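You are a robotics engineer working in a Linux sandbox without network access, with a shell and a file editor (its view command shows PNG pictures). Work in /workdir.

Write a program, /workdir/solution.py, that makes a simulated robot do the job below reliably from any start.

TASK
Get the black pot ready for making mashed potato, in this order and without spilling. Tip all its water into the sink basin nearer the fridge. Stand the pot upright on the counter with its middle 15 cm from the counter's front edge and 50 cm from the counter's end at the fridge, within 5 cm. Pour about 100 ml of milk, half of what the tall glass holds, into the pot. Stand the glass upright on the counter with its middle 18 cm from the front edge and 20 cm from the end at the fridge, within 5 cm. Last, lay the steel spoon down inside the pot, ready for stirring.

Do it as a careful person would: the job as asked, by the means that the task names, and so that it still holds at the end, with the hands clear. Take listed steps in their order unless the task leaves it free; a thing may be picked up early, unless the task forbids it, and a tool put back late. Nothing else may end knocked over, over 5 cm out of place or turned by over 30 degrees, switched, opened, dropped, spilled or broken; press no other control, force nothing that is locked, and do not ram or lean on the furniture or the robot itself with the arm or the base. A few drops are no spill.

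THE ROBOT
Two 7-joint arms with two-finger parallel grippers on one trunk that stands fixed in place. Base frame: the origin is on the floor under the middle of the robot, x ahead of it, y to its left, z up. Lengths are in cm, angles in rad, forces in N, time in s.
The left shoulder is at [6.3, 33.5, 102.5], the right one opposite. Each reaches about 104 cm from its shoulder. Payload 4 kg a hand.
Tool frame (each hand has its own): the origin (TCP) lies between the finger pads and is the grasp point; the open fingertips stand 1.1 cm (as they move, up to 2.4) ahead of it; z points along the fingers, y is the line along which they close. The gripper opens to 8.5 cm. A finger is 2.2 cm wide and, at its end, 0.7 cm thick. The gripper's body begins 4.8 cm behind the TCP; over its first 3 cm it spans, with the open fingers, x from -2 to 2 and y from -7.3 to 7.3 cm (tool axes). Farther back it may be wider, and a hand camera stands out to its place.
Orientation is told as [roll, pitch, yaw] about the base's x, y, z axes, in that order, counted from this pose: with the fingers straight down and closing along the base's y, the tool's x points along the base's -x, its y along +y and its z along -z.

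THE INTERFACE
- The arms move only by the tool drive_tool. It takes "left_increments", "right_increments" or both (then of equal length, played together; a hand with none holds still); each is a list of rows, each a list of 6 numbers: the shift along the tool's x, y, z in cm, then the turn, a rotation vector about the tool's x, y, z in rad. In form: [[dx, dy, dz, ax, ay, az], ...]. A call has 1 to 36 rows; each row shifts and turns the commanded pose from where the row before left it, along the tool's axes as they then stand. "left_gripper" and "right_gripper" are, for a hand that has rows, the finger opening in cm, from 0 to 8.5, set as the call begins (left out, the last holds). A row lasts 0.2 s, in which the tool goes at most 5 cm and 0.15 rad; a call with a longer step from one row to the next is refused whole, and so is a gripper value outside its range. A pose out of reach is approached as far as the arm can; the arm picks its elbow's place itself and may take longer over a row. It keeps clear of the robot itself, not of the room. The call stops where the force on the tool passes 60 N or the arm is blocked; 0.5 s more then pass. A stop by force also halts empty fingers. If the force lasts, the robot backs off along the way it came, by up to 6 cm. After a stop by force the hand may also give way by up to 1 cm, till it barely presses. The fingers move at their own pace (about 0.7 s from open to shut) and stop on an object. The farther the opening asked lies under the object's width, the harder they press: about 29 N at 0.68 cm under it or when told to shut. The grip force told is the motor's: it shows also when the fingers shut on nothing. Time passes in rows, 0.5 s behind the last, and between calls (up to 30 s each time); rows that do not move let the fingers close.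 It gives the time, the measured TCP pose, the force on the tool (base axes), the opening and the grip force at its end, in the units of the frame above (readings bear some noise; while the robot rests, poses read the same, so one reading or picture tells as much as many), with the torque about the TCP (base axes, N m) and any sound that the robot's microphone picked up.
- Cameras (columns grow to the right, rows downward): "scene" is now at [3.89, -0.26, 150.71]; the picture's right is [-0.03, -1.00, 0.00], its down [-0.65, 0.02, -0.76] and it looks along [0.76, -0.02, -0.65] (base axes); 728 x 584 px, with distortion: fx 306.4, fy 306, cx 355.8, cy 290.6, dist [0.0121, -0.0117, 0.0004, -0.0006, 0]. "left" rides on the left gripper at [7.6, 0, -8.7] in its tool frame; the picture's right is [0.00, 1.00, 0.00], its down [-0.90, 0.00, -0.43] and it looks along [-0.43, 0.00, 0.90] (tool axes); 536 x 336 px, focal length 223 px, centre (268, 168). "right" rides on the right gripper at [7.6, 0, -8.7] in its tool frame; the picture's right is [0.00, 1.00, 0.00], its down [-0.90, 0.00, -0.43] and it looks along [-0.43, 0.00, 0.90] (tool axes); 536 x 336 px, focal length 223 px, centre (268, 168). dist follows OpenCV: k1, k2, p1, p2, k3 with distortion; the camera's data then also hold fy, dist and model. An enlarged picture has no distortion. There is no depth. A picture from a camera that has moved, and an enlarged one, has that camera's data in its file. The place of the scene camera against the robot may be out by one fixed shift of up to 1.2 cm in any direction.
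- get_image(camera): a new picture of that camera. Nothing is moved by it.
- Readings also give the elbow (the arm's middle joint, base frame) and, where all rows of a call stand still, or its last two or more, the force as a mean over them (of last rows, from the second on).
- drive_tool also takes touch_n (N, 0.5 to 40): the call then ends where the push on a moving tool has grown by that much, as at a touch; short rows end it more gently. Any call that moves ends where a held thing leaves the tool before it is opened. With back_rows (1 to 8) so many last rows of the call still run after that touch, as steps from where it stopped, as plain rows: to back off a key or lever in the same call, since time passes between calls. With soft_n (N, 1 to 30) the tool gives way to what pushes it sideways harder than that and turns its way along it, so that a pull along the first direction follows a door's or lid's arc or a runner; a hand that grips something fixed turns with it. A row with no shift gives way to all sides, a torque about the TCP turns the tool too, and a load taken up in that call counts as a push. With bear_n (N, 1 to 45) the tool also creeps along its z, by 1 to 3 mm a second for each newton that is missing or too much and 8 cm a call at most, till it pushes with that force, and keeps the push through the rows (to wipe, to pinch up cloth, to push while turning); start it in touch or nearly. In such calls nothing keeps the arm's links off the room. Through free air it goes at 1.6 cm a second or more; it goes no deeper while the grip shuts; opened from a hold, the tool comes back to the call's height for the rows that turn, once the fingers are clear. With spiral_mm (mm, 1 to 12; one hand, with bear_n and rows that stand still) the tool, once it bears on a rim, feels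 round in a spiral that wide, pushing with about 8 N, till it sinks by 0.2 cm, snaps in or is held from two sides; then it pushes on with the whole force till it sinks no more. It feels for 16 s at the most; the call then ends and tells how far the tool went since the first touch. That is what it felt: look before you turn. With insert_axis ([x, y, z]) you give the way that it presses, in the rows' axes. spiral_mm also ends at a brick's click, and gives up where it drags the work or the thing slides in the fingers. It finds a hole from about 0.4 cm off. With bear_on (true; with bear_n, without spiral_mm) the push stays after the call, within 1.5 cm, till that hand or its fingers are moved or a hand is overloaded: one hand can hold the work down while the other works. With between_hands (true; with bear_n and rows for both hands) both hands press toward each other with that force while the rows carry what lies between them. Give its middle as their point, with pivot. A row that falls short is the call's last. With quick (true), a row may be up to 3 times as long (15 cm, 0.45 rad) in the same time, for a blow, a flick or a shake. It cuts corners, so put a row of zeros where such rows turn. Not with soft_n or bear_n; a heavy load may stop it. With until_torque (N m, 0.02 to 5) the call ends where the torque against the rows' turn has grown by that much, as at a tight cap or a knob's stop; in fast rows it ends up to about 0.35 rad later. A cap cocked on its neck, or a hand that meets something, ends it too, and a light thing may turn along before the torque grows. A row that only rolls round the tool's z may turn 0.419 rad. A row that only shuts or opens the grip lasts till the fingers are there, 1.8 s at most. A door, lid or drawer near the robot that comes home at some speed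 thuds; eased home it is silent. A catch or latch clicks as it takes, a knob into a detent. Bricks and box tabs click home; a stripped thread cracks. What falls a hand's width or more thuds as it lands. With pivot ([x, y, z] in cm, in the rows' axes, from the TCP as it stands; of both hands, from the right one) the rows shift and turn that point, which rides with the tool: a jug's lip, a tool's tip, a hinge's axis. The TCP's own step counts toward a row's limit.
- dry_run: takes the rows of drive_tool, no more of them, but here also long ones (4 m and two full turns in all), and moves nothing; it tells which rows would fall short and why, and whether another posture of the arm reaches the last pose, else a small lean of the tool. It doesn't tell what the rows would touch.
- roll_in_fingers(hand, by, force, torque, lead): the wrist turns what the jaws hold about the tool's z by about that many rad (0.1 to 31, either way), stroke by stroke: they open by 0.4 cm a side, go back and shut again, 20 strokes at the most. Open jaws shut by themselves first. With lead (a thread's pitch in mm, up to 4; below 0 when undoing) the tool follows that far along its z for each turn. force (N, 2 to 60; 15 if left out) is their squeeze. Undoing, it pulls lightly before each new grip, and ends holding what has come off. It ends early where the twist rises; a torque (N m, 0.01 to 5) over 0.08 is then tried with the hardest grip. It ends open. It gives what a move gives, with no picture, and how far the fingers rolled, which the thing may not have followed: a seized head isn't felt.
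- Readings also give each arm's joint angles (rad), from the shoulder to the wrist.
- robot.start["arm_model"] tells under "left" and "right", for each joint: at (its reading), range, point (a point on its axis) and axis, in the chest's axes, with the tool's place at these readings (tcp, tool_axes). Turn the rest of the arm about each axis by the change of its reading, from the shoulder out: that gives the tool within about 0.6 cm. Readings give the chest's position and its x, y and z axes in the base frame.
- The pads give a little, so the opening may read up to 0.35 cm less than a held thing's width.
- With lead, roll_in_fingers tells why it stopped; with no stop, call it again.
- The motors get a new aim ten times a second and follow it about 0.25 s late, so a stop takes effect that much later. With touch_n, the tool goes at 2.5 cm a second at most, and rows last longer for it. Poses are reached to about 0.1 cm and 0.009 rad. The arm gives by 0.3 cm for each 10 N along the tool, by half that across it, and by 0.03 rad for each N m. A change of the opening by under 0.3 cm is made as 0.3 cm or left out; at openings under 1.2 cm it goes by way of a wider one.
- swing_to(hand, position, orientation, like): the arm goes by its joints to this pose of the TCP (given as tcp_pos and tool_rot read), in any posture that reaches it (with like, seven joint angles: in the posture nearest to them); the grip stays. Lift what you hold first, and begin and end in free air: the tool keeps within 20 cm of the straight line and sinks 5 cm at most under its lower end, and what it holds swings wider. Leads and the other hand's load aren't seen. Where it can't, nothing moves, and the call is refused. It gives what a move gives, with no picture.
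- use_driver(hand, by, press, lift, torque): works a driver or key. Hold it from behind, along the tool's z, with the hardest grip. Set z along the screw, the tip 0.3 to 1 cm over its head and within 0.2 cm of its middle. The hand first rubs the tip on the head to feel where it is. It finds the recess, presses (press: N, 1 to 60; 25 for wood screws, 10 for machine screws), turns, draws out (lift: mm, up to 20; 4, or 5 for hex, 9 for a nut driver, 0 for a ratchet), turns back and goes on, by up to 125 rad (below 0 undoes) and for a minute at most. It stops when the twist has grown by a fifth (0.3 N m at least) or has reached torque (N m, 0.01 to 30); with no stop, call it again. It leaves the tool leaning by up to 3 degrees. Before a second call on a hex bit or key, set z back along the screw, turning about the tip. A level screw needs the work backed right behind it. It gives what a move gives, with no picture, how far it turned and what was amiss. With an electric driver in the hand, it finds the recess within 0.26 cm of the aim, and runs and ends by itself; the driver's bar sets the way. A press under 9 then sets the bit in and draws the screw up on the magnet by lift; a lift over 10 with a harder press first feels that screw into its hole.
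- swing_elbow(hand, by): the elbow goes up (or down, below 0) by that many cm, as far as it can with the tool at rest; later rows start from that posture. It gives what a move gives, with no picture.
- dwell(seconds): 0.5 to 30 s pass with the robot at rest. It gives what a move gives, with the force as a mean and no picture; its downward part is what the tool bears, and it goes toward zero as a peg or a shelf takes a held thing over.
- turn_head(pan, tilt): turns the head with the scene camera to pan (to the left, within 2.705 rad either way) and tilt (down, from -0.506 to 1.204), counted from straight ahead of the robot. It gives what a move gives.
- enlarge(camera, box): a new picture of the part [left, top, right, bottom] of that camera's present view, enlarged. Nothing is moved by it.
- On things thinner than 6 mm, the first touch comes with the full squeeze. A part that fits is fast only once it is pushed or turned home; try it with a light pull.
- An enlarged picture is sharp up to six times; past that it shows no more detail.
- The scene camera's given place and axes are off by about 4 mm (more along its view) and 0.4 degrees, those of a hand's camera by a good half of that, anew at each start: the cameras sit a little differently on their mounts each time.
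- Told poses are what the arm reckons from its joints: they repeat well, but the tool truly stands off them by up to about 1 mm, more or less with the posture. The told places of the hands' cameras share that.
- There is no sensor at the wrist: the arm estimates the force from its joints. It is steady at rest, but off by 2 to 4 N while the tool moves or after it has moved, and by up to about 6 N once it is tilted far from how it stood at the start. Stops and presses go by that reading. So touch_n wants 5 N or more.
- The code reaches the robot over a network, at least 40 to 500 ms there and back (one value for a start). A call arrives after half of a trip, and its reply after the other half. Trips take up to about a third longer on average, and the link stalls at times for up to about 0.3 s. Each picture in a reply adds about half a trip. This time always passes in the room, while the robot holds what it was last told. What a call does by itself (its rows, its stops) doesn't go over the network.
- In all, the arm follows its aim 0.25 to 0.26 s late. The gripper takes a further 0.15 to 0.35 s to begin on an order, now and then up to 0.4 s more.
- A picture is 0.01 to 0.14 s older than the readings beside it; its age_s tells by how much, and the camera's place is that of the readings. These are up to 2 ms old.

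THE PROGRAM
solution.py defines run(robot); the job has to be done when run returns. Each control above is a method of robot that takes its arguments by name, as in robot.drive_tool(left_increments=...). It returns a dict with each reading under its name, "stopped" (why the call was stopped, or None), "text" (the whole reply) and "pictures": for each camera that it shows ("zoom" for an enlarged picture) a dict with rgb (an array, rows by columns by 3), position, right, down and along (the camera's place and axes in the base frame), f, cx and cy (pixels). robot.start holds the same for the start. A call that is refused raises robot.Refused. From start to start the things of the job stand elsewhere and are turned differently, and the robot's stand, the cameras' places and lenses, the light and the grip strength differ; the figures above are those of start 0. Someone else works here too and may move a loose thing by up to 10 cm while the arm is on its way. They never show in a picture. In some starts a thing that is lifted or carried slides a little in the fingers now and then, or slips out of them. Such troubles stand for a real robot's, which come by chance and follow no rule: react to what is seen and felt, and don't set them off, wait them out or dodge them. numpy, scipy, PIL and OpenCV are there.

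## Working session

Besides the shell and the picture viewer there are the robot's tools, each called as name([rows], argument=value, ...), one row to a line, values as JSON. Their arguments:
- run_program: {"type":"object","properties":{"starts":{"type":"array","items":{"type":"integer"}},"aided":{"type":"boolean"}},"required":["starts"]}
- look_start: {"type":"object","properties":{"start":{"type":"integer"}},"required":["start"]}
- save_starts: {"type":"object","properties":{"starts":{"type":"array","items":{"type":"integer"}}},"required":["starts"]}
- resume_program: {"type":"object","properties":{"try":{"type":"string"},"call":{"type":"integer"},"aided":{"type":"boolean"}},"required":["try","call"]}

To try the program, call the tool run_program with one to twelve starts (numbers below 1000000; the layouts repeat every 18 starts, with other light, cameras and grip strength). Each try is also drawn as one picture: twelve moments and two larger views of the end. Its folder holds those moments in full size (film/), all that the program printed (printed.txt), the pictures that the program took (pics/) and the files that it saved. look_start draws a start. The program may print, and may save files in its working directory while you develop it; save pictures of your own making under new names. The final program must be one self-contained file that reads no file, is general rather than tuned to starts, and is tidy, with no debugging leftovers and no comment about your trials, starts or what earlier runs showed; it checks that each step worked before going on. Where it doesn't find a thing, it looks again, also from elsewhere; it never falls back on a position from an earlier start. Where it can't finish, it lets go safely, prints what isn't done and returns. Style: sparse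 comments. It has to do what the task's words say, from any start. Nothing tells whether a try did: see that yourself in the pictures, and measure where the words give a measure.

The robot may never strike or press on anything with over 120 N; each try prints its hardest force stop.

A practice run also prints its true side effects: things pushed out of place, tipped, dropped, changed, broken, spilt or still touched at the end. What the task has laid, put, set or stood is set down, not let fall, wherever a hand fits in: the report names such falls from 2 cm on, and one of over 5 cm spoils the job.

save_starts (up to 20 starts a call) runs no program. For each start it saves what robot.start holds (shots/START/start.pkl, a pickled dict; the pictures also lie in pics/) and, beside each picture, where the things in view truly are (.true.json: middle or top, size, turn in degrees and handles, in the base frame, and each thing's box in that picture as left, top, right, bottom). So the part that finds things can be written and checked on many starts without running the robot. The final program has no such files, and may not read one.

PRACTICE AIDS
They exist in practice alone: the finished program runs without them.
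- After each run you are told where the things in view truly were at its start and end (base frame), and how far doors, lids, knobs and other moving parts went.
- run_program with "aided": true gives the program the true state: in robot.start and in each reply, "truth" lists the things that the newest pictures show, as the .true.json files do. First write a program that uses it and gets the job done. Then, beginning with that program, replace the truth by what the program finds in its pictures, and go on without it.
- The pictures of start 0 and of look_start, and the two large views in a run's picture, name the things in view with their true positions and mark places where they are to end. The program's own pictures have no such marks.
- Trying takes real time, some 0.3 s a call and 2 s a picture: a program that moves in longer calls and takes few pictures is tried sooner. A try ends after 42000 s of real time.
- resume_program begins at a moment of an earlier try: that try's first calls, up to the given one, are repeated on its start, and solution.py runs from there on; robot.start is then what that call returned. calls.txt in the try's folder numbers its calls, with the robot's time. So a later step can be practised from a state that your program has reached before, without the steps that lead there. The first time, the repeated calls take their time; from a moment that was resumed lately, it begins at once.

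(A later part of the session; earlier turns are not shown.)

```bash
cd /workdir; cat src/b_vision.py
```

```text
def camera_pose(picture):
    return make_pose(picture["position"], np.c_[picture["right"], picture["down"], picture["along"]])


class View:
    """One picture, with its camera's geometry and the parts of the robot that may hide things."""

    def __init__(self, picture, pose, spheres):
        self.rgb = picture["rgb"].astype(np.float32)
        self.grey = self.rgb.mean(axis=2)
        self.white = max(np.percentile(self.grey, 88), 60)
        self.pose = pose
        self.focal, self.centre = picture["f"], np.array([picture["cx"], picture["cy"]])
        self.size = np.array(self.grey.shape[::-1])
        spheres = moved(inverse(self.pose), spheres) + (0, 0, 0, 0.6)
        self.spheres = spheres[np.linalg.norm(spheres[:, :3], axis=1) > spheres[:, 3]]

    def local(self, points):
        return place(inverse(self.pose), points)

    def project(self, points):
        local = self.local(points)
        return self.centre + self.focal * local[..., :2] / np.maximum(local[..., 2:], 0.1)

    def sees(self, points):
        local, pixels = self.local(points), self.project(points)
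        length = np.linalg.norm(local, axis=-1, keepdims=True)
        along = local / length @ self.spheres[:, :3].T
        pierced = (self.spheres[:, :3] ** 2).sum(axis=1) - along ** 2 < self.spheres[:, 3] ** 2
        hidden = (pierced & (along > 0) & (along < length + 1)).any(axis=-1)
        return ((pixels > 2) & (pixels < self.size - 3)).all(axis=-1) & ~hidden

    def read(self, image, points):
        return cv2.remap(image, self.project(points).astype(np.float32), None, cv2.INTER_LINEAR,
                         borderMode=cv2.BORDER_REPLICATE)


def blur(image, sigma):
    return cv2.GaussianBlur(image, (0, 0), sigma)


# Cues: for each pixel, above zero where it looks so and below zero where it does not.

def darkness(view):
    return 2 - 5 * view.grey / view.white


def yellowness(view):
    return 8 * (view.rgb[..., :2].min(axis=2) - view.rgb[..., 2]) / view.white - 2.2


def smoothness(view):
    grain = blur(np.abs(blur(view.grey, 0.8) - blur(view.grey, 2.5)), 2) / (blur(view.grey, 3) + 20)
    return 2 - 4 * grain / (np.median(grain[view.grey >= min(0.5 * view.white, view.grey.max())]) + 1e-4)


def milkiness(view):
    return np.minimum.reduce([smoothness(view), -darkness(view), -yellowness(view)])


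def grid(frame, area, step, height=0.0):
    (x0, x1), (y0, y1) = area
    x, y = np.mgrid[x0:x1:step, y0:y1:step]
    return place(frame, np.dstack([x, y, np.full_like(x, height)]))


def overhead(views, cue, points):
    return sum(view.sees(points) * view.read(blur(np.clip(cue(view), -1, 1), 0.8), points) for view in views)


def search(views, cue, points, discs, band, yaws=(0,), usable=True):
    """Places (grid point, yaw) where a shape of discs (x, y, radius) stands out from the band around it, best first."""
    step = np.linalg.norm(points[1, 0] - points[0, 0])
    plan = usable * overhead(views, cue, points)
    discs = np.array(discs, float)
    half = round((np.hypot(*discs.T[:2]) + discs[:, 2] + band).max() / step)
    cells = grid(np.eye(4), [(-half, half + 1)] * 2, 1)[..., None, :2] * step
    outside = (np.linalg.norm(cells - discs[:, :2], axis=3) - discs[:, 2]).min(axis=2)
    shape, around = outside < 0, (outside > step) & (outside < band)
    kernel = shape / shape.sum() - around / around.sum()
    scores = np.array([cv2.filter2D(plan, -1, ndimage.rotate(kernel, yaw, reshape=False, order=1),
                                    borderType=cv2.BORDER_CONSTANT) for yaw in yaws])
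    best = scores.max(axis=0)
    peaks = sorted(np.argwhere(best == ndimage.maximum_filter(best, round(4 / step))), key=lambda at: -best[tuple(at)])
    return [(points[i, j], yaws[scores[:, i, j].argmax()] * DEG) for i, j in peaks]


ACROSS = np.linspace(-4, 4, 161)


def edge(mean, spread):
    """Evidence, across a curve, of a step with an even tone on at least one side."""
    step = np.linalg.norm(np.roll(mean, 2, axis=1) - np.roll(mean, -2, axis=1), axis=2) / 1.7
    return step / (np.minimum(np.roll(spread, 4, axis=1), np.roll(spread, -4, axis=1)) + 6)


def light_line(mean, spread):
    grey = mean.mean(axis=2)
    sides = (np.roll(grey, 6, axis=1) + np.roll(grey, -6, axis=1)) / 2
    return np.maximum(grey - sides, 0) / (0.5 * spread + 6)


def handle_bar(mean, spread):
    edges = np.sqrt(edge(mean, spread))
    return np.roll(edges, 15, axis=1) * np.roll(edges, -15, axis=1)


def dense(points, count):
    lengths = np.r_[0, np.cumsum(np.linalg.norm(np.diff(points, axis=0), axis=1))]
    return PchipInterpolator(lengths, points)(np.linspace(0, lengths[-1], count))


def scan(view, points, evidence):
    """Directions across a curve as the view sees it, the evidence along them (0 to 1), and what is in sight."""
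    across = np.cross(np.gradient(points, axis=0), points - view.pose[:3, 3])
    across /= np.linalg.norm(across, axis=1, keepdims=True)
    strip = view.read(view.rgb, points[:, None] + across[:, None] * ACROSS[:, None]) * (200 / view.white)
    mean = ndimage.uniform_filter1d(strip, 15, axis=0)
    spread = np.sqrt(np.abs(ndimage.uniform_filter1d(strip ** 2, 15, axis=0) - mean ** 2).mean(axis=2))
    strength = evidence(mean, spread)
    peak = ndimage.maximum_filter1d(strength, 7, axis=1)
    return across, strength ** 3 / (peak ** 3 + 8) * (np.abs(ACROSS) < 3), view.sees(points)


def fit(views, curves, doubts, reach=0.8):
    """Fits curves(values), a list of (points, evidence), to the views; each camera may be off a little.

    The values start at zero, and doubts are their likely sizes. Returns the agreement (0 to 1) and the values.
    """
    count = len(doubts)
    middle = curves(np.zeros(count))[0][0].mean(axis=0)
    scales = np.r_[doubts, np.repeat([0.1 + 0.005 * np.linalg.norm(view.local(middle)) for view in views], 3)]
    state = np.zeros(len(scales))
    for width in np.geomspace(reach, 0.07, 6):
        values, slips = np.split(state * scales, [count])
        shapes = [curves(values + nudge) for nudge in np.vstack([np.zeros(count), 1e-3 * np.eye(count)])]
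        points = np.array([np.vstack([curve for curve, _ in shape]) for shape in shapes])
        scans = [[scan(view, curve + slip, evidence) for curve, evidence in shapes[0]]
                 for view, slip in zip(views, slips.reshape(-1, 3))]
        across, strength, seen = (np.array([np.concatenate([one[part] for one in each]) for each in scans])
                                  for part in range(3))
        slope = np.dstack([np.einsum("knd,vnd->vnk", points[1:] - points[0], across) / 1e-3,
                           np.einsum("vw,vnd->vnwd", np.eye(len(views)), across).reshape(*seen.shape, -1)])
        slope, found, step = slope[seen][::3] * scales, strength[seen][::3], np.zeros(len(state))
        for _ in range(12):
            pull = found * np.exp(-0.5 * ((ACROSS - (slope @ step)[:, None]) / width) ** 2)
            pull *= 0.15 / width ** 2 / (pull.sum(axis=1, keepdims=True) + 1)
            step = np.linalg.solve(slope.T * pull.sum(axis=1) @ slope + np.eye(len(state)),
                                   slope.T @ (pull @ ACROSS) - state)
        state += step
    starts = np.cumsum([0] + [len(curve) for curve, _ in shapes[0][:-1]])
    hits = (strength[..., np.abs(ACROSS) < 0.12].max(axis=2) * seen).sum(axis=0)
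    shares = np.add.reduceat(hits + 0.02, starts) / np.add.reduceat(seen.sum(axis=0) + 0.05, starts)
    return 1 / np.mean(1 / shares), (state * scales)[:count]


def counter_curves(pose):
    return [(place(pose, np.linspace((4, 0, 0), (36, 0, 0), 200)), edge),
            (place(pose, np.linspace((0, 3, -COUNTER_LIP), (0, 45, -COUNTER_LIP), 250)), edge)]


def handle_loops(scale=1.0):
    loop = np.vstack([HANDLE_LOOP, HANDLE_LOOP[-2::-1] * (-1, 1)])
    middle = np.array([0, loop[0, 1]])
    handle = dense(np.c_[middle + scale * (loop - middle), np.full(len(loop), HANDLE_HEIGHT)], 90)[4:-4]
    return [handle, handle * (1, -1, 1)]


def pot_curves(pose):
    rim = ring(POT_RADIUS - 0.4, POT_HEIGHT - 0.35, 400)
    return [(place(pose, rim), light_line)] + [(place(pose, loop), handle_bar) for loop in handle_loops()]


def handle_yaw(views, pose):
    """The turn of the pot at which its handles are darker than what shows inside and around their loops."""
    yaws = np.arange(-90, 90, 2) * DEG
    loops = np.array([np.vstack(handle_loops(scale)) for scale in (0.6, 1, 1.4)])
    points = np.array([place(pose @ turn(Z, yaw), loops) for yaw in yaws]).swapaxes(0, 1)
    contrast = 0
    for view in views:
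        inside, bar, around = (view.read(blur(view.grey, 1) / view.white, part) for part in points)
        contrast += (np.clip(np.minimum(inside, around) - bar, 0, 0.3) * view.sees(points[1])).sum(axis=1)
    return yaws[contrast.argmax()]


def spoon_width(along):
    bowl = 1.95 * np.sqrt(np.maximum(1 - ((along - 6.45) / 3) ** 2, 0))
    return np.maximum(bowl, np.interp(along, (-9.45, -9, -7, 3.5, 9.45), (0.02, 0.55, 0.58, 0.27, 0.02)))


def spoon_curves(pose):
    along = np.linspace(-9.45, 9.45, 64)
    height = np.interp(along, (-9.45, -6, -3, 0, 2.5, 9.45), (0.2, 0.35, 0.75, 1.35, 1.65, 0.9))
    outline = dense(np.c_[along, spoon_width(along), height], 140)
    return [(place(pose, part * (1, side, 1)), edge) for side in (1, -1) for part in np.split(outline, [90])]


def glass_curves(pose, level):
    """The edge of the milk, which lies level and crosses the glass's axis that high, and the rim and foot."""
    around, heights = ring(1, 0, 150), np.full(150, level)
    for _ in range(4):
        surface = around * (np.interp(heights, GLASS_Z, GLASS_R) - GLASS_WALL)[:, None]
        heights = level - surface @ pose[2, :3] / pose[2, 2]
    return [(place(pose, surface + np.outer(heights, Z)), edge),
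            (place(pose, ring(GLASS_R[-1] - 0.2, GLASS_HEIGHT - 0.12, 160)), light_line),
            (place(pose, ring(GLASS_R[0] - 0.1, 0.4, 120)), light_line)]


def granite_pairs(scene, view, frame):
    """Spots of the counter's top: where the scene camera and where a hand's camera sees the same grain."""
    step, size, margin = 0.125, 64, 32
    points = grid(frame, [(-2, 42), (-2, 72)], step)
    far, near = (blur(plan, 1.2) - blur(plan, 5) for plan in (each.read(each.grey, points) for each in (scene, view)))
    pairs = []
    for i, j in product(*(range(margin, length - size - margin, 48) for length in far.shape)):
        scores = cv2.matchTemplate(far[i - margin:i + size + margin, j - margin:j + size + margin],
                                   near[i:i + size, j:j + size], cv2.TM_CCOEFF_NORMED)
        di, dj = np.unravel_index(scores.argmax(), scores.shape)
        best = scores[di, dj]
        scores[max(di - 6, 0):di + 7, max(dj - 6, 0):dj + 7] = 0
        if best > max(0.3, 1.5 * scores.max()):
            i, j = i + size // 2, j + size // 2
            pairs.append((points[i + di - margin, j + dj - margin], points[i, j]))
    return pairs


def camera_correction(scene, pairs):
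    """The shift and turn of the scene camera, in its own axes, that make it agree with the hands' cameras."""
    seen, true = np.swapaxes(pairs, 0, 1)

    def misfit(step):
        sights = scene.local(seen), place(inverse(scene.pose @ from_twist(step)), true)
        apart = sights[0][:, :2] * sights[1][:, 2:] / sights[0][:, 2:] - sights[1][:, :2]
        return np.r_[apart.ravel() / 0.4, step / (1, 1, 1, 0.008, 0.008, 0.008)]

    return from_twist(least_squares(misfit, np.zeros(6), loss="soft_l1").x)


def corner(views, cue, points):
    """The grid point at the near right corner of a field that shows the cue."""
    pattern = np.full((66, 66), -1, np.float32)
    pattern[6:, 6:], pattern[13:, 13:] = 1, 0
    scores = cv2.matchTemplate(overhead(views, cue, points), pattern, cv2.TM_CCORR)
    i, j = np.unravel_index(scores.argmax(), scores.shape)
    return points[i + 6, j + 6]
```

```bash
cd /workdir; cat src/c_body.py src/d_plan.py
```

```text
class Body:
    """Moves the arms along lists of tool poses and keeps track of what was commanded."""

    def __init__(self, robot):
        self.robot = robot
        self.reading = robot.start
        self.arms = {hand: Arm(robot.start, hand) for hand in HANDS}
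        self.pose = {hand: self.measured(hand) for hand in HANDS}

    def measured(self, hand):
        rotation = Rotation.from_euler("xyz", self.reading[hand + "_tool_rot"]).as_matrix()
        return make_pose(self.reading[hand + "_tcp_pos"], rotation @ np.diag([-1, 1, -1]))

    def joints(self, hand):
        return np.array(self.reading[hand + "_joint angles"])

    def wrist_up(self, hand):
        return self.joints(hand)[5] < 0

    def width(self, hand):
        return self.reading[hand + "_gripper_width"]

    def spheres(self, hand, joints=None, opening=None):
        joints = self.joints(hand) if joints is None else joints
        tool = self.arms[hand].forward(joints)[0]
        return np.vstack([hand_spheres(tool, opening or self.width(hand)), self.arms[hand].spheres(joints)])

    def follow(self, paths, grips=None, touch=None):
        """Plays the paths together. Returns True if a touch ended them."""
        count = max(map(len, paths.values()))
        paths = {hand: path + path[-1:] * (count - len(path)) for hand, path in paths.items()}
        options = {hand + "_gripper": opening for hand, opening in (grips or {}).items()}
        if touch:
            options["touch_n"] = touch
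        for first in range(0, count, 36):
            parts = {hand: [self.pose[hand]] + path[first:first + 36] for hand, path in paths.items()}
            rows = {hand + "_increments": [twist(a, b).tolist() for a, b in zip(part, part[1:])]
                    for hand, part in parts.items()}
            self.reading = self.robot.drive_tool(**rows, **options)
            stopped = self.reading["stopped"]
            astray = [hand for hand, part in parts.items() if not self.settle(hand, part, stopped)]
            if stopped and touch and "as much as was asked" in stopped:
                return True
            if stopped or astray:
                raise Trouble(stopped or f"the {astray[0]} hand fell short of its pose")
        return False

    def settle(self, hand, path, stopped):
        """Notes where on the path the commanded pose has ended. False if the hand is not there."""
        measured, pose = self.measured(hand), path[-1]
        if stopped:
            pose = min(chain(path, 0.05, 0.01), key=lambda step: np.dot(gap(step, measured), (1, 5)))
        distance, angle = gap(pose, measured)
        arrived = distance < 1.3 and angle < 0.08
        self.pose[hand] = pose if arrived else measured
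        return arrived

    def move(self, goals, pace=3.0, spin=0.12, grips=None, touch=None):
        """Straight, eased moves that end together."""
        paths = {hand: line(self.pose[hand], goal, pace, spin, ease=not touch) for hand, goal in goals.items()}
        return self.follow(paths, grips, touch)

    def grip(self, grips):
        self.follow({hand: [self.pose[hand]] * 5 for hand in grips}, grips)

    def raise_elbow(self, hand):
        self.reading = self.robot.swing_elbow(hand=hand, by=15)

    def swing(self, hand, joints):
        pose = self.arms[hand].forward(joints)[0]
        angles = Rotation.from_matrix(pose[:3, :3] @ np.diag([-1, 1, -1])).as_euler("xyz")
        self.reading = self.robot.swing_to(hand=hand, position=pose[:3, 3].tolist(),
                                           orientation=angles.tolist(), like=joints.tolist())
        self.pose[hand] = pose
        if not self.settle(hand, [pose], None) or self.reading["stopped"]:
            raise Trouble(self.reading["stopped"] or f"the {hand} arm did not take its posture")


REST = {"left": np.array([-0.06, -0.46, 0.52, 1.89, -0.71, 1.37, 1.31]),
        "right": np.array([-0.32, -0.52, 0.36, 1.61, -0.54, 1.52, 0.91])}
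WRIST_UP = np.array([1.12, -0.18, 0.0, 2.16, -1.55, -1.08, 1.2])
TRUNK = np.array([[x, y, z, r] for x, y, r, top in ((6, 33, 5.5, 106), (6, -33, 5.5, 106), (-2, 0, 3.5, 150))
                  for z in range(85, top, 4)])
OPENING = {"pot": 3.0, "glass": 8.5, "spoon": 2.6}


def approach(name, grasp):
    """Tool poses from the one at the grasp out to free air."""
    if name == "pot":
        return [grasp, grasp @ shift(z=-3.5), shift(-2, 0, 3.5) @ grasp @ shift(z=-3.5)]
    if name == "glass":
        back = shift(*-7.2 * grasp[:2, 2]) @ grasp
        return [grasp, back, shift(z=5) @ back, shift(z=14) @ back]
    return [grasp, shift(z=4) @ grasp, shift(z=8) @ grasp, shift(-4, 0, 17) @ grasp]


def best_of(options, room_of, enough):
    """The option with most room, up to enough, less its cost. Options are (cost, option); returns (room, option)."""
    best = -np.inf, -np.inf, None
    for cost, option in sorted(options, key=lambda pair: pair[0]):
        if enough - cost <= best[0]:
            break
        room = room_of(option)
        if min(room, enough) - cost > best[0]:
            best = min(room, enough) - cost, room, option
    return best[1:]


class Planner:
    """Chooses grips, stands and routes that keep the arms clear of the kitchen and of each other."""

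    def __init__(self, body):
        self.body = body
        self.kitchen = None

    def room(self, hand, joints, opening=None, alone=True, **changes):
        spheres = self.body.spheres(hand, joints, opening)
        others = np.vstack([TRUNK] + [self.body.spheres(other) for other in HANDS if alone and other != hand])
        apart = np.linalg.norm(spheres[:, None, :3] - others[:, :3], axis=2) - spheres[:, 3:] - others[:, 3]
        return min(self.kitchen.clearance(spheres, **changes), apart.min() - 2)

    def room_at(self, hand, poses, name, **changes):
        """Least clearance over tool poses at the named thing; minus infinity if one is out of reach."""
        arm, least = self.body.arms[hand], np.inf
        for pose in poses:
            joints = arm.posture(pose, wrist_up=name == "glass")
            if joints is None or arm.slack(joints) < 0.05:
                return -np.inf
            room = self.room(hand, joints, OPENING[name], False, **{name: None, **changes})
            least = min(least, room, 30 * arm.slack(joints))
        return least

    def grasp_room(self, name, pose, grips, **changes):
        return min(self.room_at(hand, approach(name, pose @ grip), name, **changes) for hand, grip in grips.items())

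    def pot_grips(self, pot):
        options = [(0.05 * abs(lean - 19), {hand: handle_grip(hand, lean * DEG) for hand in HANDS})
                   for lean in (16, 19, 22)]
        return best_of(options, lambda grips: self.grasp_room("pot", pot, grips), 2)

    def glass_grips(self, glass, **changes):
        options = [(0.002 * abs(heading + 15), {"left": turn(Z, heading * DEG - yaw_of(glass)) @ glass_grip()})
                   for heading in range(-60, 36, 4)]
        return best_of(options, lambda grips: self.grasp_room("glass", glass, grips, spoon=None, **changes), 4)

    def spoon_grips(self, spoon, **changes):
        options = []
        for flip, roll, pitch, along in product((0, np.pi), (0, -7, 7, -14, 14), (0, 10, -10, 20), (1, -1.5)):
            grip = turn(Z, flip) @ turn(X, roll * DEG) @ aim(0, (90 - pitch) * DEG) @ shift(z=-2.4)
            tips = hand_spheres(grip, OPENING["spoon"])
            grip = shift(along, 0, 0.1 - (tips[:, 2] - tips[:, 3]).min()) @ grip
            backward = 1 - np.cos(yaw_of(spoon) + flip)
            options.append((0.04 * abs(roll) + 0.03 * abs(pitch) + 0.3 * (1 - along) + 0.8 * backward, {"right": grip}))
        return best_of(options, lambda grips: self.grasp_room("spoon", spoon, grips, **changes), 3)

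    def pot_stand(self, grips):
        """The pose at the pot's goal that leaves most room for the hands, now and at the glass."""
        def room_of(pot):
            return min(self.kitchen.clearance(pot_spheres(pot), pot=None, colander=None),
                       self.grasp_room("pot", pot, grips),
                       self.glass_grips(self.kitchen.things["glass"], pot=pot)[0])

        options = []
        for side, yaw in product((0, 1.5, 3), range(-24, 25, 6)):
            stands = [self.kitchen.at(*POT_GOAL + (-forward, side), 0, yaw * DEG) for forward in (0, 1, 2)]
            clear = [pot for pot in stands if self.kitchen.clearance(pot_spheres(pot), pot=None, glass=None) > 1.5]
            options.append((0.3 * side + 0.004 * abs(yaw), (clear + stands[-1:])[0]))
        return best_of(options, room_of, 2.5)

    def glass_stand(self, grips):
        """The pose at the glass's goal that leaves most room for the hands, now and at the spoon."""
        def headed(glass):
            options = [(0.002 * abs(heading + 15), glass @ turn(Z, heading * DEG)) for heading in range(-60, 20, 4)]
            return best_of(options, lambda stand: self.grasp_room("glass", stand, grips, spoon=None), 4)

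        def room_of(glass):
            return min(headed(glass)[0], self.kitchen.clearance(glass_spheres(glass), glass=None),
                       max(self.spoon_grips(self.kitchen.things["spoon"], glass=glass)[0], 0.4))

        options = [(0.3 * np.hypot(*offset), self.kitchen.at(*GLASS_GOAL + offset))
                   for offset in product((0, -2, 2), repeat=2)]
        room, glass = best_of(options, room_of, 2)
        return room, None if glass is None else headed(glass)[1]

    def spoon_bed(self, grips):
        """The spoon's pose on the pot's floor, turned little from how it is held."""
        arm, here = self.body.arms["right"], self.body.pose["right"]

        def room_of(spoon):
            poses = [shift(z=rise) @ spoon @ grips["right"] for rise in (17, 8, 0)]
            passed = arm.postures(line(here, poses[0]) + poses, self.body.joints("right"))
            if passed is None:
                return -np.inf
            return min(self.room_at("right", poses, "spoon", pot=None), 20 * min(map(arm.slack, passed[2:])))

        beds = [self.kitchen.things["pot"] @ shift(z=POT_FLOOR) @ turn(Z, yaw * DEG) for yaw in range(0, 360, 15)]
        return best_of([(gap(bed @ grips["right"], here)[1], bed) for bed in beds], room_of, 3)

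    def route(self, hand, goal, end, alone):
        """The simplest clear way to the goal that ends near the given posture, as tool poses."""
        arm, here, start = self.body.arms[hand], self.body.pose[hand], self.body.joints(hand)
        if end is None:
            raise Trouble(f"a pose is out of the {hand} arm's reach")
        options = [[]]
        for aside, rise in product((0, 10), (0, 6, 12)):
            vias = [arm.track(shift(0, aside, rise) @ pose, joints) for pose, joints in ((here, start), (goal, end))]
            options += [vias[:1], vias[1:], vias] if aside or rise else []
        best = 0.3, None
        for vias in options:
            keys = [start] + [joints for joints in vias if joints is not None] + [end]
            poses = [arm.forward(joints)[0] for a, b in zip(keys, keys[1:])
                     for joints in np.linspace(a, b, int(np.linalg.norm(b - a) / 0.11) + 2)[1:]]
            path = chain([here] + poses[:-1] + [goal], 4.5, 0.145)
            postures = arm.postures(path, start)
            if postures is None or np.abs(postures[-1] - end).max() > 1.3:
                continue
            if min(pose[2, 3] for pose in path) < min(here[2, 3], goal[2, 3]) - 4:
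                continue
            if self.kitchen is None:
                return path
            rooms = [self.room(hand, joints, alone=alone) for joints in postures]
            if min(rooms) > min(4, rooms[0] - 0.3, max(rooms[-1] - 0.3, 0.3)):
                return path
            best = max(best, (min(rooms), path), key=lambda option: option[0])
        if best[1] is None:
            raise Trouble(f"there is no clear way for the {hand} arm")
        return best[1]

    def travel(self, goals, grips=None, ends=None):
        ends = ends or {hand: self.body.arms[hand].posture(goal, self.body.wrist_up(hand))
                        for hand, goal in goals.items()}
        self.body.follow({hand: self.route(hand, goals[hand], ends[hand], len(goals) == 1) for hand in goals}, grips)

    def rest(self):
        """Draws the arms back to where their cameras look over the counter."""
        ends = {hand: WRIST_UP if self.body.wrist_up(hand) else REST[hand] for hand in HANDS if not self.rests(hand)}
        if ends:
            goals = {hand: self.body.arms[hand].forward(joints)[0] for hand, joints in ends.items()}
            self.travel(goals, dict.fromkeys(goals, OPENING["glass"]), ends)
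        for hand in ends:
            if not self.rests(hand):
                self.body.swing(hand, REST[hand])

    def rests(self, hand):
        near = gap(self.body.pose[hand], self.body.arms[hand].forward(REST[hand])[0])[0] < 1.5
        return near and np.abs(self.body.joints(hand) - REST[hand]).max() < 0.4
```

```bash
cd /workdir; cat src/e_job.py src/z_log.py
```

```text
# The pot's way over the basin: tilt in degrees, and the pouring lip from the basin's near corner.
TIPPING = np.array([[0, -10, 5, 14.5], [12, -3, 13, 13], [35, 7, 17, 10.5], [55, 13, 18.5, 7.5],
                    [75, 15, 19, 5.5], [92, 15, 19, 5], [107, 15, 19, 5]])
HELD_WIDTH = {"pot": (1.1, 1.9), "glass": (5.2, 7.2), "spoon": (0.25, 1.6)}
LEAST_ROOM = 0.1


def eased(keys, count):
    """Rows of a table, interpolated along a path that starts and ends at rest."""
    shares = np.arange(1, count + 1) / count
    return PchipInterpolator(np.linspace(0, 1, len(keys)), keys)(shares ** 2 * (3 - 2 * shares))


def pouring(pot, tilt):
    """The glass's pose over the pot at a tilt; it sinks into the pot as it lies over."""
    height = np.interp(tilt / DEG, (0, 25, 50, 68), (20.5, 19.5, 16.5, 13.0))
    dip = np.interp(tilt / DEG, (20, 60), (0, 12 * DEG))
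    middle = shift(*pot[:3, 3]) @ turn(Z, -5 * DEG) @ shift(1, 1.5 * np.sin(tilt), height)
    return middle @ turn(X, tilt) @ turn(Z, -dip) @ shift(z=-GLASS_HEIGHT / 2)


def roomy(choice, what):
    room, option = choice
    print("room", what, room)
    if room < LEAST_ROOM:
        raise Trouble(f"there is no room {what}")
    return option


class Job:
    def __init__(self, robot):
        self.robot = robot
        self.body = Body(robot)
        self.eyes = Eyes(self.body)
        self.plan = Planner(self.body)
        self.kitchen = None
        self.busy_with = None
        self.grips = {}
        self.trail = []
        self.milk_to_keep = None

    def survey(self):
        self.body.reading = self.robot.turn_head(pan=0.0, tilt=0.75)
        self.plan.rest()
        self.kitchen = self.plan.kitchen = self.eyes.survey()
        for name in ("pot", "glass", "spoon"):
            self.locate(name)

    def locate(self, name):
        pose = self.eyes.find(name, self.kitchen)
        if pose is None:
            raise Trouble(f"the {name} was not found")
        self.kitchen.things[name] = pose
        return pose

    def confirm(self, name):
        """Looks closely at the thing and makes sure that it is still where it was."""
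        known = self.kitchen.things[name]
        seen = self.eyes.inspect(name, known)
        if seen is None or np.dot(gap(known, seen), (1, 8)) > 1.6:
            raise Trouble(f"the {name} is not where it was seen before")
        self.kitchen.things[name] = seen
        return seen

    # Taking, carrying and setting down

    def take(self, name, grips):
        def stage(index):
            return {hand: approach(name, self.kitchen.things[name] @ grip)[index] for hand, grip in grips.items()}

        self.plan.travel(stage(-1), dict.fromkeys(grips, OPENING[name]))
        self.confirm(name)
        self.busy_with, self.grips = name, grips
        if name != "pot":
            self.body.move(stage(2), 2.5)
        self.body.move(stage(1), 2)
        pose = self.confirm(name)
        if name == "spoon":
            grasp = stage(0)["right"]
            self.body.move({"right": shift(z=1) @ grasp}, 1.5)
            self.body.move({"right": shift(z=-0.8) @ grasp}, 0.15, touch=6)
            self.body.move({"right": shift(z=0.25) @ self.body.pose["right"]})
            self.grips = {"right": inverse(pose) @ self.body.pose["right"]}
        else:
            self.body.move(stage(1))
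            self.body.move(stage(0), 0.5, touch=9)
        if any(gap(self.body.pose[hand], grasp)[0] > 0.8 for hand, grasp in stage(0).items()):
            raise Trouble(f"a hand met something on its way to the {name}")
        self.body.grip(dict.fromkeys(grips, 0.0))
        self.trail = [pose]
        self.check_hold()

    def holding(self):
        least, most = HELD_WIDTH[self.busy_with]
        return [hand for hand in self.grips if self.trail and least < self.body.width(hand) < most]

    def check_hold(self):
        if len(self.holding()) < len(self.grips):
            raise Trouble(f"the {self.busy_with} is not held")

    def held_pose(self):
        hand, grip = next(iter(self.grips.items()))
        return self.body.pose[hand] @ inverse(grip)

    def carry(self, poses, touch=None):
        poses = chain([self.held_pose()] + poses, 3, 0.1)
        self.trail += poses
        paths = {hand: chain([self.body.pose[hand]] + [pose @ grip for pose in poses], 4.9, 0.148)
                 for hand, grip in self.grips.items()}
        touched = self.body.follow(paths, touch=touch)
        self.check_hold()
        return touched

    def carry_to(self, pose, pace, touch=None):
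        return self.carry(line(self.held_pose(), pose, pace, 0.06, ease=not touch), touch)

    def look_at_held(self):
        """Sees how the thing now sits in the fingers."""
        pose = self.eyes.held(self.busy_with, self.held_pose())
        if pose is None:
            raise Trouble(f"the {self.busy_with} was not seen in the fingers")
        self.grips = {hand: inverse(pose) @ self.body.pose[hand] for hand in self.grips}
        return pose

    def set_down(self, stand, touch=7):
        self.carry_to(shift(z=1.2) @ stand, 1.2)
        if not self.carry_to(shift(z=-1.2) @ stand, 0.15, touch):
            raise Trouble(f"the {self.busy_with} did not come to rest")
        self.kitchen.things[self.busy_with] = stand
        self.trail = []

    def withdraw(self):
        name, hands = self.busy_with, list(self.grips)
        self.trail = []
        if name:
            self.body.grip(dict.fromkeys(hands, OPENING[name]))
            self.busy_with, self.grips = None, {}
            self.body.follow({hand: chain(approach(name, self.body.pose[hand]), 1.5) for hand in hands})
        self.plan.rest()

    def let_go(self):
        """Takes what is still held back the way it came, sets it down and clears the hands."""
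        if self.trail and self.holding():
            lost = [hand for hand in self.grips if hand not in self.holding()]
            for hand in lost:
                del self.grips[hand]
                self.body.follow({hand: chain(approach(self.busy_with, self.body.pose[hand]), 1.5)})
            stand, trail, way = self.trail[0], self.trail, [self.held_pose()]
            while trail and gap(way[-1], stand)[0] > 2:
                distances = np.array([np.dot(gap(way[-1], pose), (1, 20)) for pose in trail])
                index = np.argmax(distances < distances.min() + 0.7)
                way, trail = way + [trail[index]], trail[:index]
            self.carry(way)
            self.set_down(stand)
        self.withdraw()

    def stands_at(self, name, goal):
        return np.linalg.norm(self.kitchen.spot(self.locate(name)) - goal) < 4.2

    # The pot

    def take_pot(self):
        self.locate("glass")
        self.take("pot", roomy(self.plan.pot_grips(self.locate("pot")), "for the hands at the pot"))
        self.carry_to(shift(z=3.5) @ self.held_pose(), 0.8)

    def tipped(self, key):
        tilt, x, y, z = key
        lip = self.kitchen.at(*self.kitchen.basin + (x, y), z, -12 * DEG)
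        return lip @ turn(Y, -tilt * DEG) @ shift(POT_RADIUS, 0, -POT_HEIGHT)

    def empty_pot(self):
        self.take_pot()
        self.carry_to(self.tipped(TIPPING[0]), 2.5)
        self.look_at_held()
        self.carry([self.tipped(key) for key in eased(TIPPING[:4], 24)])
        self.body.raise_elbow("right")
        self.carry([self.tipped(key) for key in eased(TIPPING[3:], 36)])
        self.robot.dwell(seconds=4)
        upturned = self.look_at_held()[2, 2] < np.cos(97 * DEG)
        self.carry([self.tipped(key) for key in eased(TIPPING[::-1], 32)])
        self.body.raise_elbow("right")
        if not upturned:
            raise Trouble("the pot did not tip far enough to drain")

    def stand_pot(self):
        if self.trail:
            self.look_at_held()
            self.locate("glass")
        elif self.stands_at("pot", POT_GOAL):
            return
        else:
            self.take_pot()
        stand = roomy(self.plan.pot_stand(self.grips), "for the pot at its place")
        self.carry_to(shift(-1, 0, 3) @ stand, 2.5)
        self.set_down(stand)
        self.withdraw()
        if not self.stands_at("pot", POT_GOAL):
            raise Trouble("the pot does not stand at its place")

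    # The glass

    def take_glass(self):
        self.locate("spoon")
        self.locate("pot")
        glass = self.locate("glass")
        grips = roomy(self.plan.glass_grips(glass), "for the hand at the glass")
        self.kitchen.things["glass"] = glass @ grips["left"] @ inverse(glass_grip())
        self.body.swing("left", WRIST_UP)
        self.take("glass", {"left": glass_grip()})
        self.carry_to(shift(z=13) @ self.held_pose(), 1.5)

    def pour_milk(self):
        self.take_glass()
        self.look_at_held()
        pot = self.confirm("pot")
        self.carry_to(pouring(pot, 0), 1.8)
        self.look_at_held()
        tilt = TILT * DEG
        self.carry([pouring(pot, angle) for angle in eased([0, tilt - 0.2], 18)])
        self.look_at_held()
        self.carry([pouring(pot, angle) for angle in eased([tilt - 0.2, tilt], 18)])
        self.robot.dwell(seconds=3)
        self.carry([pouring(pot, angle) for angle in eased([tilt, 0], 22)])
        self.look_at_held()

    def stand_glass(self):
        if not self.trail:
            if self.stands_at("glass", GLASS_GOAL):
                return
            self.take_glass()
        stand = roomy(self.plan.glass_stand(self.grips), "for the glass at its place")
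        self.carry_to(shift(z=13) @ stand, 2)
        self.carry_to(shift(z=3) @ stand, 1.5)
        self.look_at_held()
        self.set_down(stand, 6)
        self.withdraw()
        if not self.stands_at("glass", GLASS_GOAL):
            raise Trouble("the glass does not stand at its place")

    # The spoon

    def lay_spoon(self):
        self.locate("pot")
        self.take("spoon", roomy(self.plan.spoon_grips(self.locate("spoon")), "for the hand at the spoon"))
        self.carry(chain(approach("spoon", self.held_pose()), 1.2))
        self.eyes.held("spoon", self.held_pose())
        self.confirm("pot")
        bed = roomy(self.plan.spoon_bed(self.grips), "for the hand over the pot")
        self.carry_to(shift(z=17) @ bed, 3)
        self.eyes.held("spoon", self.held_pose())
        touched = self.carry_to(shift(z=1.2) @ bed, 0.5, touch=10) or self.carry_to(shift(z=-1) @ bed, 0.15, touch=6)
        if not touched or gap(self.held_pose(), bed)[0] > 2:
            raise Trouble("the spoon did not come to rest on the pot's floor")
        self.carry_to(shift(z=0.2) @ self.held_pose(), 1)
        self.body.grip({"right": OPENING["spoon"]})
        self.busy_with, self.grips, self.trail = None, {}, []
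        self.kitchen.things["spoon"] = bed
        self.body.move({"right": shift(z=16) @ self.body.pose["right"]})
        self.eyes.held("spoon", bed)

    def finish(self):
        self.plan.rest()
        self.stand_pot()
        self.stand_glass()


def run(robot):
    job = Job(robot)
    steps = [("look over the counter", job.survey),
             ("tip the water into the sink", job.empty_pot),
             ("stand the pot at its place", job.stand_pot),
             ("pour the milk into the pot", job.pour_milk),
             ("stand the glass at its place", job.stand_glass),
             ("lay the spoon in the pot", job.lay_spoon),
             ("clear the hands and check the result", job.finish)]
    for index, (words, step) in enumerate(steps):
        for _ in range(5):
            try:
                step()
                break
            except (Trouble, robot.Refused) as trouble:
                print(f"Trouble while trying to {words}: {trouble}")
            try:
                job.let_go()
            except (Trouble, robot.Refused) as trouble:
                print(f"Trouble while letting go: {trouble}")
                job.withdraw()
        else:
            print("Not done: " + "; ".join(words for words, _ in steps[index:]))
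            return
    print("Done.")


class Logged:
    def __init__(self, robot):
        self._r = robot; self.start = robot.start; self.Refused = robot.Refused; self.log = [("start", {}, robot.start)]; self.seen = {}
        import time; self.time = time.time; self.t0 = self.time()

    def __getattr__(self, name):
        def call(**kw):
            d = getattr(self._r, name)(**kw); self.log.append((name, kw, d)); n = len(self.log) - 1
            if name in ("drive_tool", "swing_to", "swing_elbow"):
                hs = [h for h in HANDS if h + "_increments" in kw or kw.get("hand") == h]
                print(n, name, "t", d["t"], "rt", int(self.time() - self.t0), len(kw.get(hs[0] + "_increments", [])), "STOP " + d["stopped"] if d["stopped"] else "")
                for h in hs:
                    print("     ", h[0], d[h + "_tcp_pos"], "F", d[h + "_ft_force"], "w", d[h + "_gripper_width"], d[h + "_grasp_force"], "q", np.round(d[h + "_joint angles"], 2).tolist())
            elif name in ("get_image", "enlarge"): print(n, name, kw)
            for l in d["text"].split("\n"):
                if not l.startswith(("t:", "left_", "right_", "chest", "head", "taken", "left joints", "right joints")): print("   NOTE", l)
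            for t in d.get("truth") or []:
                if t["name"] in ("black pot", "tall glass", "spoon", "colander"):
                    v = (t["centre"], t["yaw"], t.get("tilt"))
                    if self.seen.get(t["name"]) != v: print("   TRUE", t["name"], *v)
                    self.seen[t["name"]] = v
            return d
        return call


_run = run


def run(robot):
    import pickle, traceback
    np.set_printoptions(precision=2, suppress=True)
    r = Logged(robot)
    try:
        _run(r)
    except Exception:
        print(traceback.format_exc())
    with open("log.pkl", "wb") as f: pickle.dump(r.log, f)
    print(" " * 1500 + "\n" * 1500 + "end")
```

```bash
cd /workdir; cat dev/data.py dev/sub.py dev/fk.sh dev/fake.py dev/logpics.py
```

```text
import pickle,glob,numpy as np,types,cv2
from PIL import Image,ImageDraw
np.set_printoptions(precision=2,suppress=True,linewidth=200)
def build(*parts):
    g={}
    for p in parts: exec(compile(open(f'/workdir/src/{p}.py').read(),p,'exec'),g)
    return g
G=build('a_geom','b_vision','c_body'); globals().update({k:v for k,v in G.items() if not k.startswith('__')})
NAMES={"pot":"black pot","glass":"tall glass","spoon":"spoon","counter":"sink counter","colander":"colander"}
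class Log:
    def __init__(s,run):
        s.run=run; s.L=pickle.load(open(f'/workdir/runs/{run}/log.pkl','rb')); s.body=Body(types.SimpleNamespace(start=s.L[0][2]))
    def at(s,n):
        s.body.reading=next(d for _,_,d in s.L[n::-1] if 'left_tcp_pos' in d); return s.body
    def view(s,n):
        b=s.at(n); name,kw,d=s.L[n]
        p=next(iter(d['pictures'].values())); v=View(p,camera_pose(p),np.vstack([b.spheres(h) for h in HANDS])); v.n=n; v.cam=kw['camera']; return v
    def views(s,*ns): return [s.view(n) for n in ns]
    def raw(s,name,n):
        return next(t for _,_,d in s.L[n::-1] for t in d.get('truth') or [] if t['name']==NAMES[name])
    def true(s,name,n):
        t=s.raw(name,n); c=t['centre']
        if name=='counter': return shift(c[0]-33.0,c[1]-107.9,91.5)
        return shift(c[0],c[1],c[2]-t['size'][2]/2)@turn(Z,(t['yaw']+(180 if name in('pot','colander') else 0))*DEG)
    def groups(s):
        out=[[]]
        for n,(name,kw,d) in enumerate(s.L):
            if name in('get_image','enlarge'): out[-1].append(n)
            elif out[-1]: out.append([])
        return [g for g in out if g]
RUNS=[f'008_start{s}' for s in range(6,18)]
def mont(ims,cols,out='/tmp/m.png',scale=1,labels=None):
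    ims=[Image.fromarray(np.clip(i,0,255).astype(np.uint8)).convert('RGB') for i in ims]
    ims=[i.resize((int(i.width*scale),int(i.height*scale)),Image.LANCZOS) for i in ims]
    for i,l in zip(ims,labels or []): ImageDraw.Draw(i).text((3,3),str(l),fill=(0,255,0))
    rows=[ims[k:k+cols] for k in range(0,len(ims),cols)]
    W=Image.new('RGB',(max(sum(i.width for i in r) for r in rows),sum(max(i.height for i in r) for r in rows))); y=0
    for r in rows:
        x=0
        for i in r: W.paste(i,(x,y)); x+=i.width
        y+=max(i.height for i in r)
    W.save(out)
def draw(v,points,img=None,col=(0,255,0)):
    img=v.rgb.astype(np.uint8).copy() if img is None else img
    for p,ok in zip(v.project(points),v.sees(points)):
        if np.abs(p).max()<5000: cv2.circle(img,tuple((p*16).round().astype(int).tolist()),14,col if ok else (0,0,255),-1,cv2.LINE_AA,4)
    return img
def calibrated(run):
    l=Log(run); g=l.groups()[0]; left,right,scene,z1,z2=l.views(*g[:5])
    D=camera_correction(z1,granite_pairs(z1,right,shift(*corner([scene],lambda v:-darkness(v),grid(shift(z=91.5),[(5,95),(-95,20)],.5))))); plain=l.view
    def view(n):
        v=plain(n)
        if v.cam=='scene': v.pose=v.pose@D; v.error=.4
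        return v
    l.view=view; return l
def planar(P,v): return P@shift(v[0],v[1])@turn(Z,v[2])
def err(P,T): return np.r_[(P-T)[:2,3],((yaw_of(P)-yaw_of(T))/DEG+180)%360-180]
def sub(f,*pairs):
    f='/workdir/'+f; s=open(f).read()
    for a,b in pairs:
        assert s.count(a)==1,(s.count(a),a)
        s=s.replace(a,b)
    open(f,'w').write(s)
def between(f,a,b,new):
    f='/workdir/'+f; s=open(f).read(); i=s.index(a); j=s.index(b,i) if b else len(s)
    open(f,'w').write(s[:i]+new+s[j:])
cd /workdir/src; cat a_geom.py b_eyes_stub.py c_body.py d_plan.py e_job.py z_log.py > ../solution.py; cd ..
python dev/fake.py 0 1 2 3 4 5 6 7 8 > /tmp/f1.txt 2>&1 & python dev/fake.py 9 10 11 12 13 14 15 16 17 > /tmp/f2.txt 2>&1; wait; cat /tmp/f1.txt /tmp/f2.txt | grep -v "^tilt\|^touch" | sed 's/np.float64//g; s/\(\.[0-9][0-9]\)[0-9]*/\1/g; s/  */ /g' | tr '\n' '|' | sed 's/== /\n/g'
"""Kinematic stand-in for the robot, with truth only."""
import sys,pickle,io,contextlib; sys.path.insert(0,'/workdir/dev'); sys.path.insert(0,'/workdir')
import lay
import solution as S
S.TILT=77
from solution import *
class Fake:
    class Refused(Exception): pass
    def __init__(s,n):
        s.start=pickle.load(open(f'/workdir/shots/{n}/start.pkl','rb')); s.K,s.A=lay.layout(n); s.T=lay.truth(n)
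        s.q={h:s.A[h].home.copy() for h in HANDS}; s.cmd={h:s.A[h].forward(s.q[h])[0] for h in HANDS}; s.w=dict.fromkeys(HANDS,8.5); s.held={}; s.t=0; s.worst=[]; s.n=0
        s.start['truth']=s.truth()
    def truth(s):
        out=[s.T['sink counter']]
        for n,m in(('pot','black pot'),('glass','tall glass'),('spoon','spoon')):
            P=s.K.things[n]; out.append(dict(name=m,centre=P[:3,3].tolist(),yaw=yaw_of(P)/DEG-(180 if n=='pot' else 0),foot_top_z=[P[2,3],0]))
        return out
    def reply(s,stop=None,cam=None):
        d={'t':s.t,'stopped':stop,'text':'','truth':s.truth()}; s.n+=1
        for h in HANDS:
            P,pts,_=s.A[h].forward(s.q[h]); d[h+'_tcp_pos']=P[:3,3]; d[h+'_tool_rot']=Rotation.from_matrix(P[:3,:3]@np.diag([-1,1,-1])).as_euler('xyz'); d[h+'_joint angles']=s.q[h]; d[h+'_gripper_width']=s.w[h]; d[h+'_elbow']=pts[3]
        if cam: d['pictures']={cam:s.start['pictures'][cam]}
        return d
    def get_image(s,camera): return s.reply(cam=camera)
    def enlarge(s,**k): return s.reply()
    def turn_head(s,**k): return s.reply()
    def dwell(s,**k): return s.reply()
    def swing_to(s,hand,position,orientation,like):
        print(' sw',hand[0],np.abs(s.q[hand]-like).max()); s.q[hand]=np.array(like); s.cmd[hand]=s.A[hand].forward(s.q[hand])[0]; return s.reply()
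    def swing_elbow(s,hand,by):
        a=s.A[hand]
        for i in range(60):
            q=s.q[hand].copy(); q[2]-=np.clip(q[2],-.1,.1); s.q[hand]=a.track(s.cmd[hand],q)
        return s.reply()
    def drive_tool(s,**k):
        stop=None
        if k.get('touch_n'):
            h=[h for h in HANDS if h+'_increments' in k][0]; P=s.cmd[h]
            for i,r in enumerate(k[h+'_increments']):
                P=P@from_twist(np.array(r))
                if (h in s.held and (P@s.held[h][1])[2,3]<91.5) or (h not in s.held and P[2,3]<93.95):
                    stop='as much as was asked'; k={a:(b[:i+1] if 'incr' in a else b) for a,b in k.items()}; break
        for h in HANDS:
            g=k.get(h+'_gripper')
            if g is not None:
                s.held.pop(h,None); s.w[h]=g
                if g==0:
                    p=s.cmd[h][:3,3]; T=s.K.things
                    n='pot' if abs(p[2]-100.3)<1 else 'glass' if abs(s.cmd[h][2,2])<.5 else 'spoon'
                    s.held[h]=(n,inverse(s.cmd[h])@T[n]); s.w[h]=dict(pot=1.46,glass=6.1,spoon=.6)[n]
            for r in k.get(h+'_increments',[]):
                r=np.array(r); assert np.linalg.norm(r[:3])<=5 and np.linalg.norm(r[3:])<=.15,(s.n,r)
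                s.cmd[h]=s.cmd[h]@from_twist(r); q=s.A[h].track(s.cmd[h],s.q[h])
                if q is None: print('   UNREACHED',s.n,h); continue
                s.q[h]=q
                if h in s.held: s.K.things[s.held[h][0]]=s.cmd[h]@s.held[h][1]
                s.worst.append((s.K.clearance(s.A[h].spheres(q)),s.n,h,s.A[h].slack(q)))
        return s.reply(stop)
if __name__=='__main__':
  for n in map(int,sys.argv[1:]):
    print('== layout',n); f=Fake(n)
    try: S._run(f)
    except Trouble as e: print('TROUBLE',f.n,e)
    print('   forearm',min(f.worst),'slack',min(f.worst,key=lambda w:w[3]))
import sys,pickle
from PIL import Image,ImageDraw
run,out,cols,scale=sys.argv[1],sys.argv[2],int(sys.argv[3]),float(sys.argv[4])
L=pickle.load(open(run+'/log.pkl','rb'))
ims=[]
for n in map(int,sys.argv[5:]):
    for k,c in L[n][2]['pictures'].items():
        i=Image.fromarray(c['rgb']); i=i.resize((int(i.width*scale),int(i.height*scale)),Image.LANCZOS); ImageDraw.Draw(i).text((3,3),f"{n} {L[n][1].get('camera',k)}",fill=(0,255,0)); ims.append(i)
w=max(i.width for i in ims)
rows=[ims[k:k+cols] for k in range(0,len(ims),cols)]
W=Image.new('RGB',(w*cols,sum(max(i.height for i in r) for r in rows))); y=0
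for r in rows:
    for k,i in enumerate(r): W.paste(i,(w*k,y))
    y+=max(i.height for i in r)
W.save(out)
```

```bash
cd /workdir; ls runs/008_start6 runs/008_start6/pics | head -80; ls shots; cat start0/pics/000_scene.json; ls start0/pics; ls /tmp/*.py /tmp/*.pkl 2>/dev/null | head -50
```

```text
runs/008_start6:
calls.txt
film
film.png
log.pkl
pics
printed.txt
solution.py

runs/008_start6/pics:
000_left.json
000_left.png
000_right.json
000_right.png
000_scene.json
000_scene.png
004_left.json
004_left.png
005_right.json
005_right.png
006_scene.json
006_scene.png
007_zoom.json
007_zoom.png
008_zoom.json
008_zoom.png
009_zoom.json
009_zoom.png
010_zoom.json
010_zoom.png
011_zoom.json
011_zoom.png
012_zoom.json
012_zoom.png
013_zoom.json
013_zoom.png
014_zoom.json
014_zoom.png
015_zoom.json
015_zoom.png
016_zoom.json
016_zoom.png
017_zoom.json
017_zoom.png
019_zoom.json
019_zoom.png
022_zoom.json
022_zoom.png
023_right.json
023_right.png
024_left.json
024_left.png
026_zoom.json
026_zoom.png
027_right.json
027_right.png
028_left.json
028_left.png
036_left.json
036_left.png
037_right.json
037_right.png
044_left.json
044_left.png
046_right.json
046_right.png
050_left.json
050_left.png
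051_right.json
051_right.png
052_zoom.json
052_zoom.png
053_right.json
053_right.png
063_zoom.json
063_zoom.png
064_zoom.json
064_zoom.png
065_zoom.json
065_zoom.png
0
1
10
11
12
13
14
15
16
17
2
3
4
5
6
7
8
9
{"position": [3.89, -0.26, 150.71], "right": [-0.0283, -0.9996, 0.0], "down": [-0.6463, 0.0183, -0.7629], "along": [0.7626, -0.0216, -0.6465], "f": 306.4, "cx": 355.8, "cy": 290.6, "fy": 306.0, "dist": [0.0121, -0.0117, 0.0004, -0.0006, 0], "model": "radial", "age_s": 0.042}000_left.json
000_left.png
000_right.json
000_right.png
000_scene.json
000_scene.png
/tmp/a.py
/tmp/t.py
```

View /workdir/start0/pics/000_scene.png

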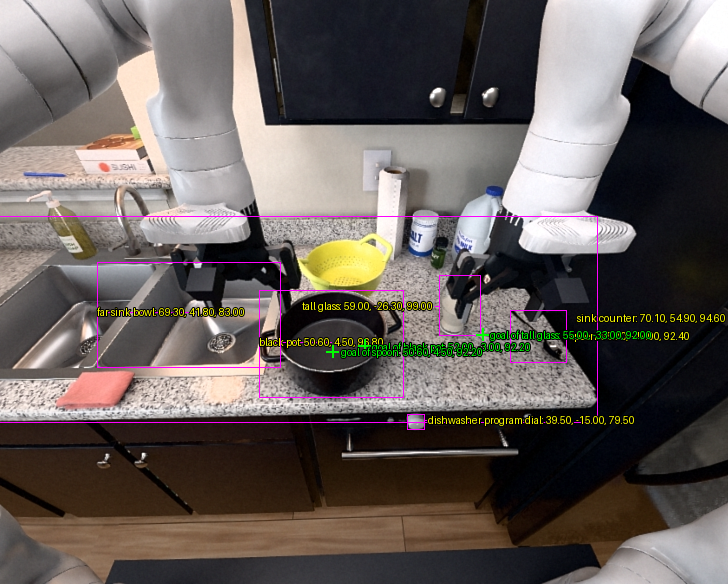

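```bash
cd /workdir; python dev/logpics.py runs/008_start7 /tmp/m.png 2 1.0 4 5 6 8
```

```text
(no output)
```

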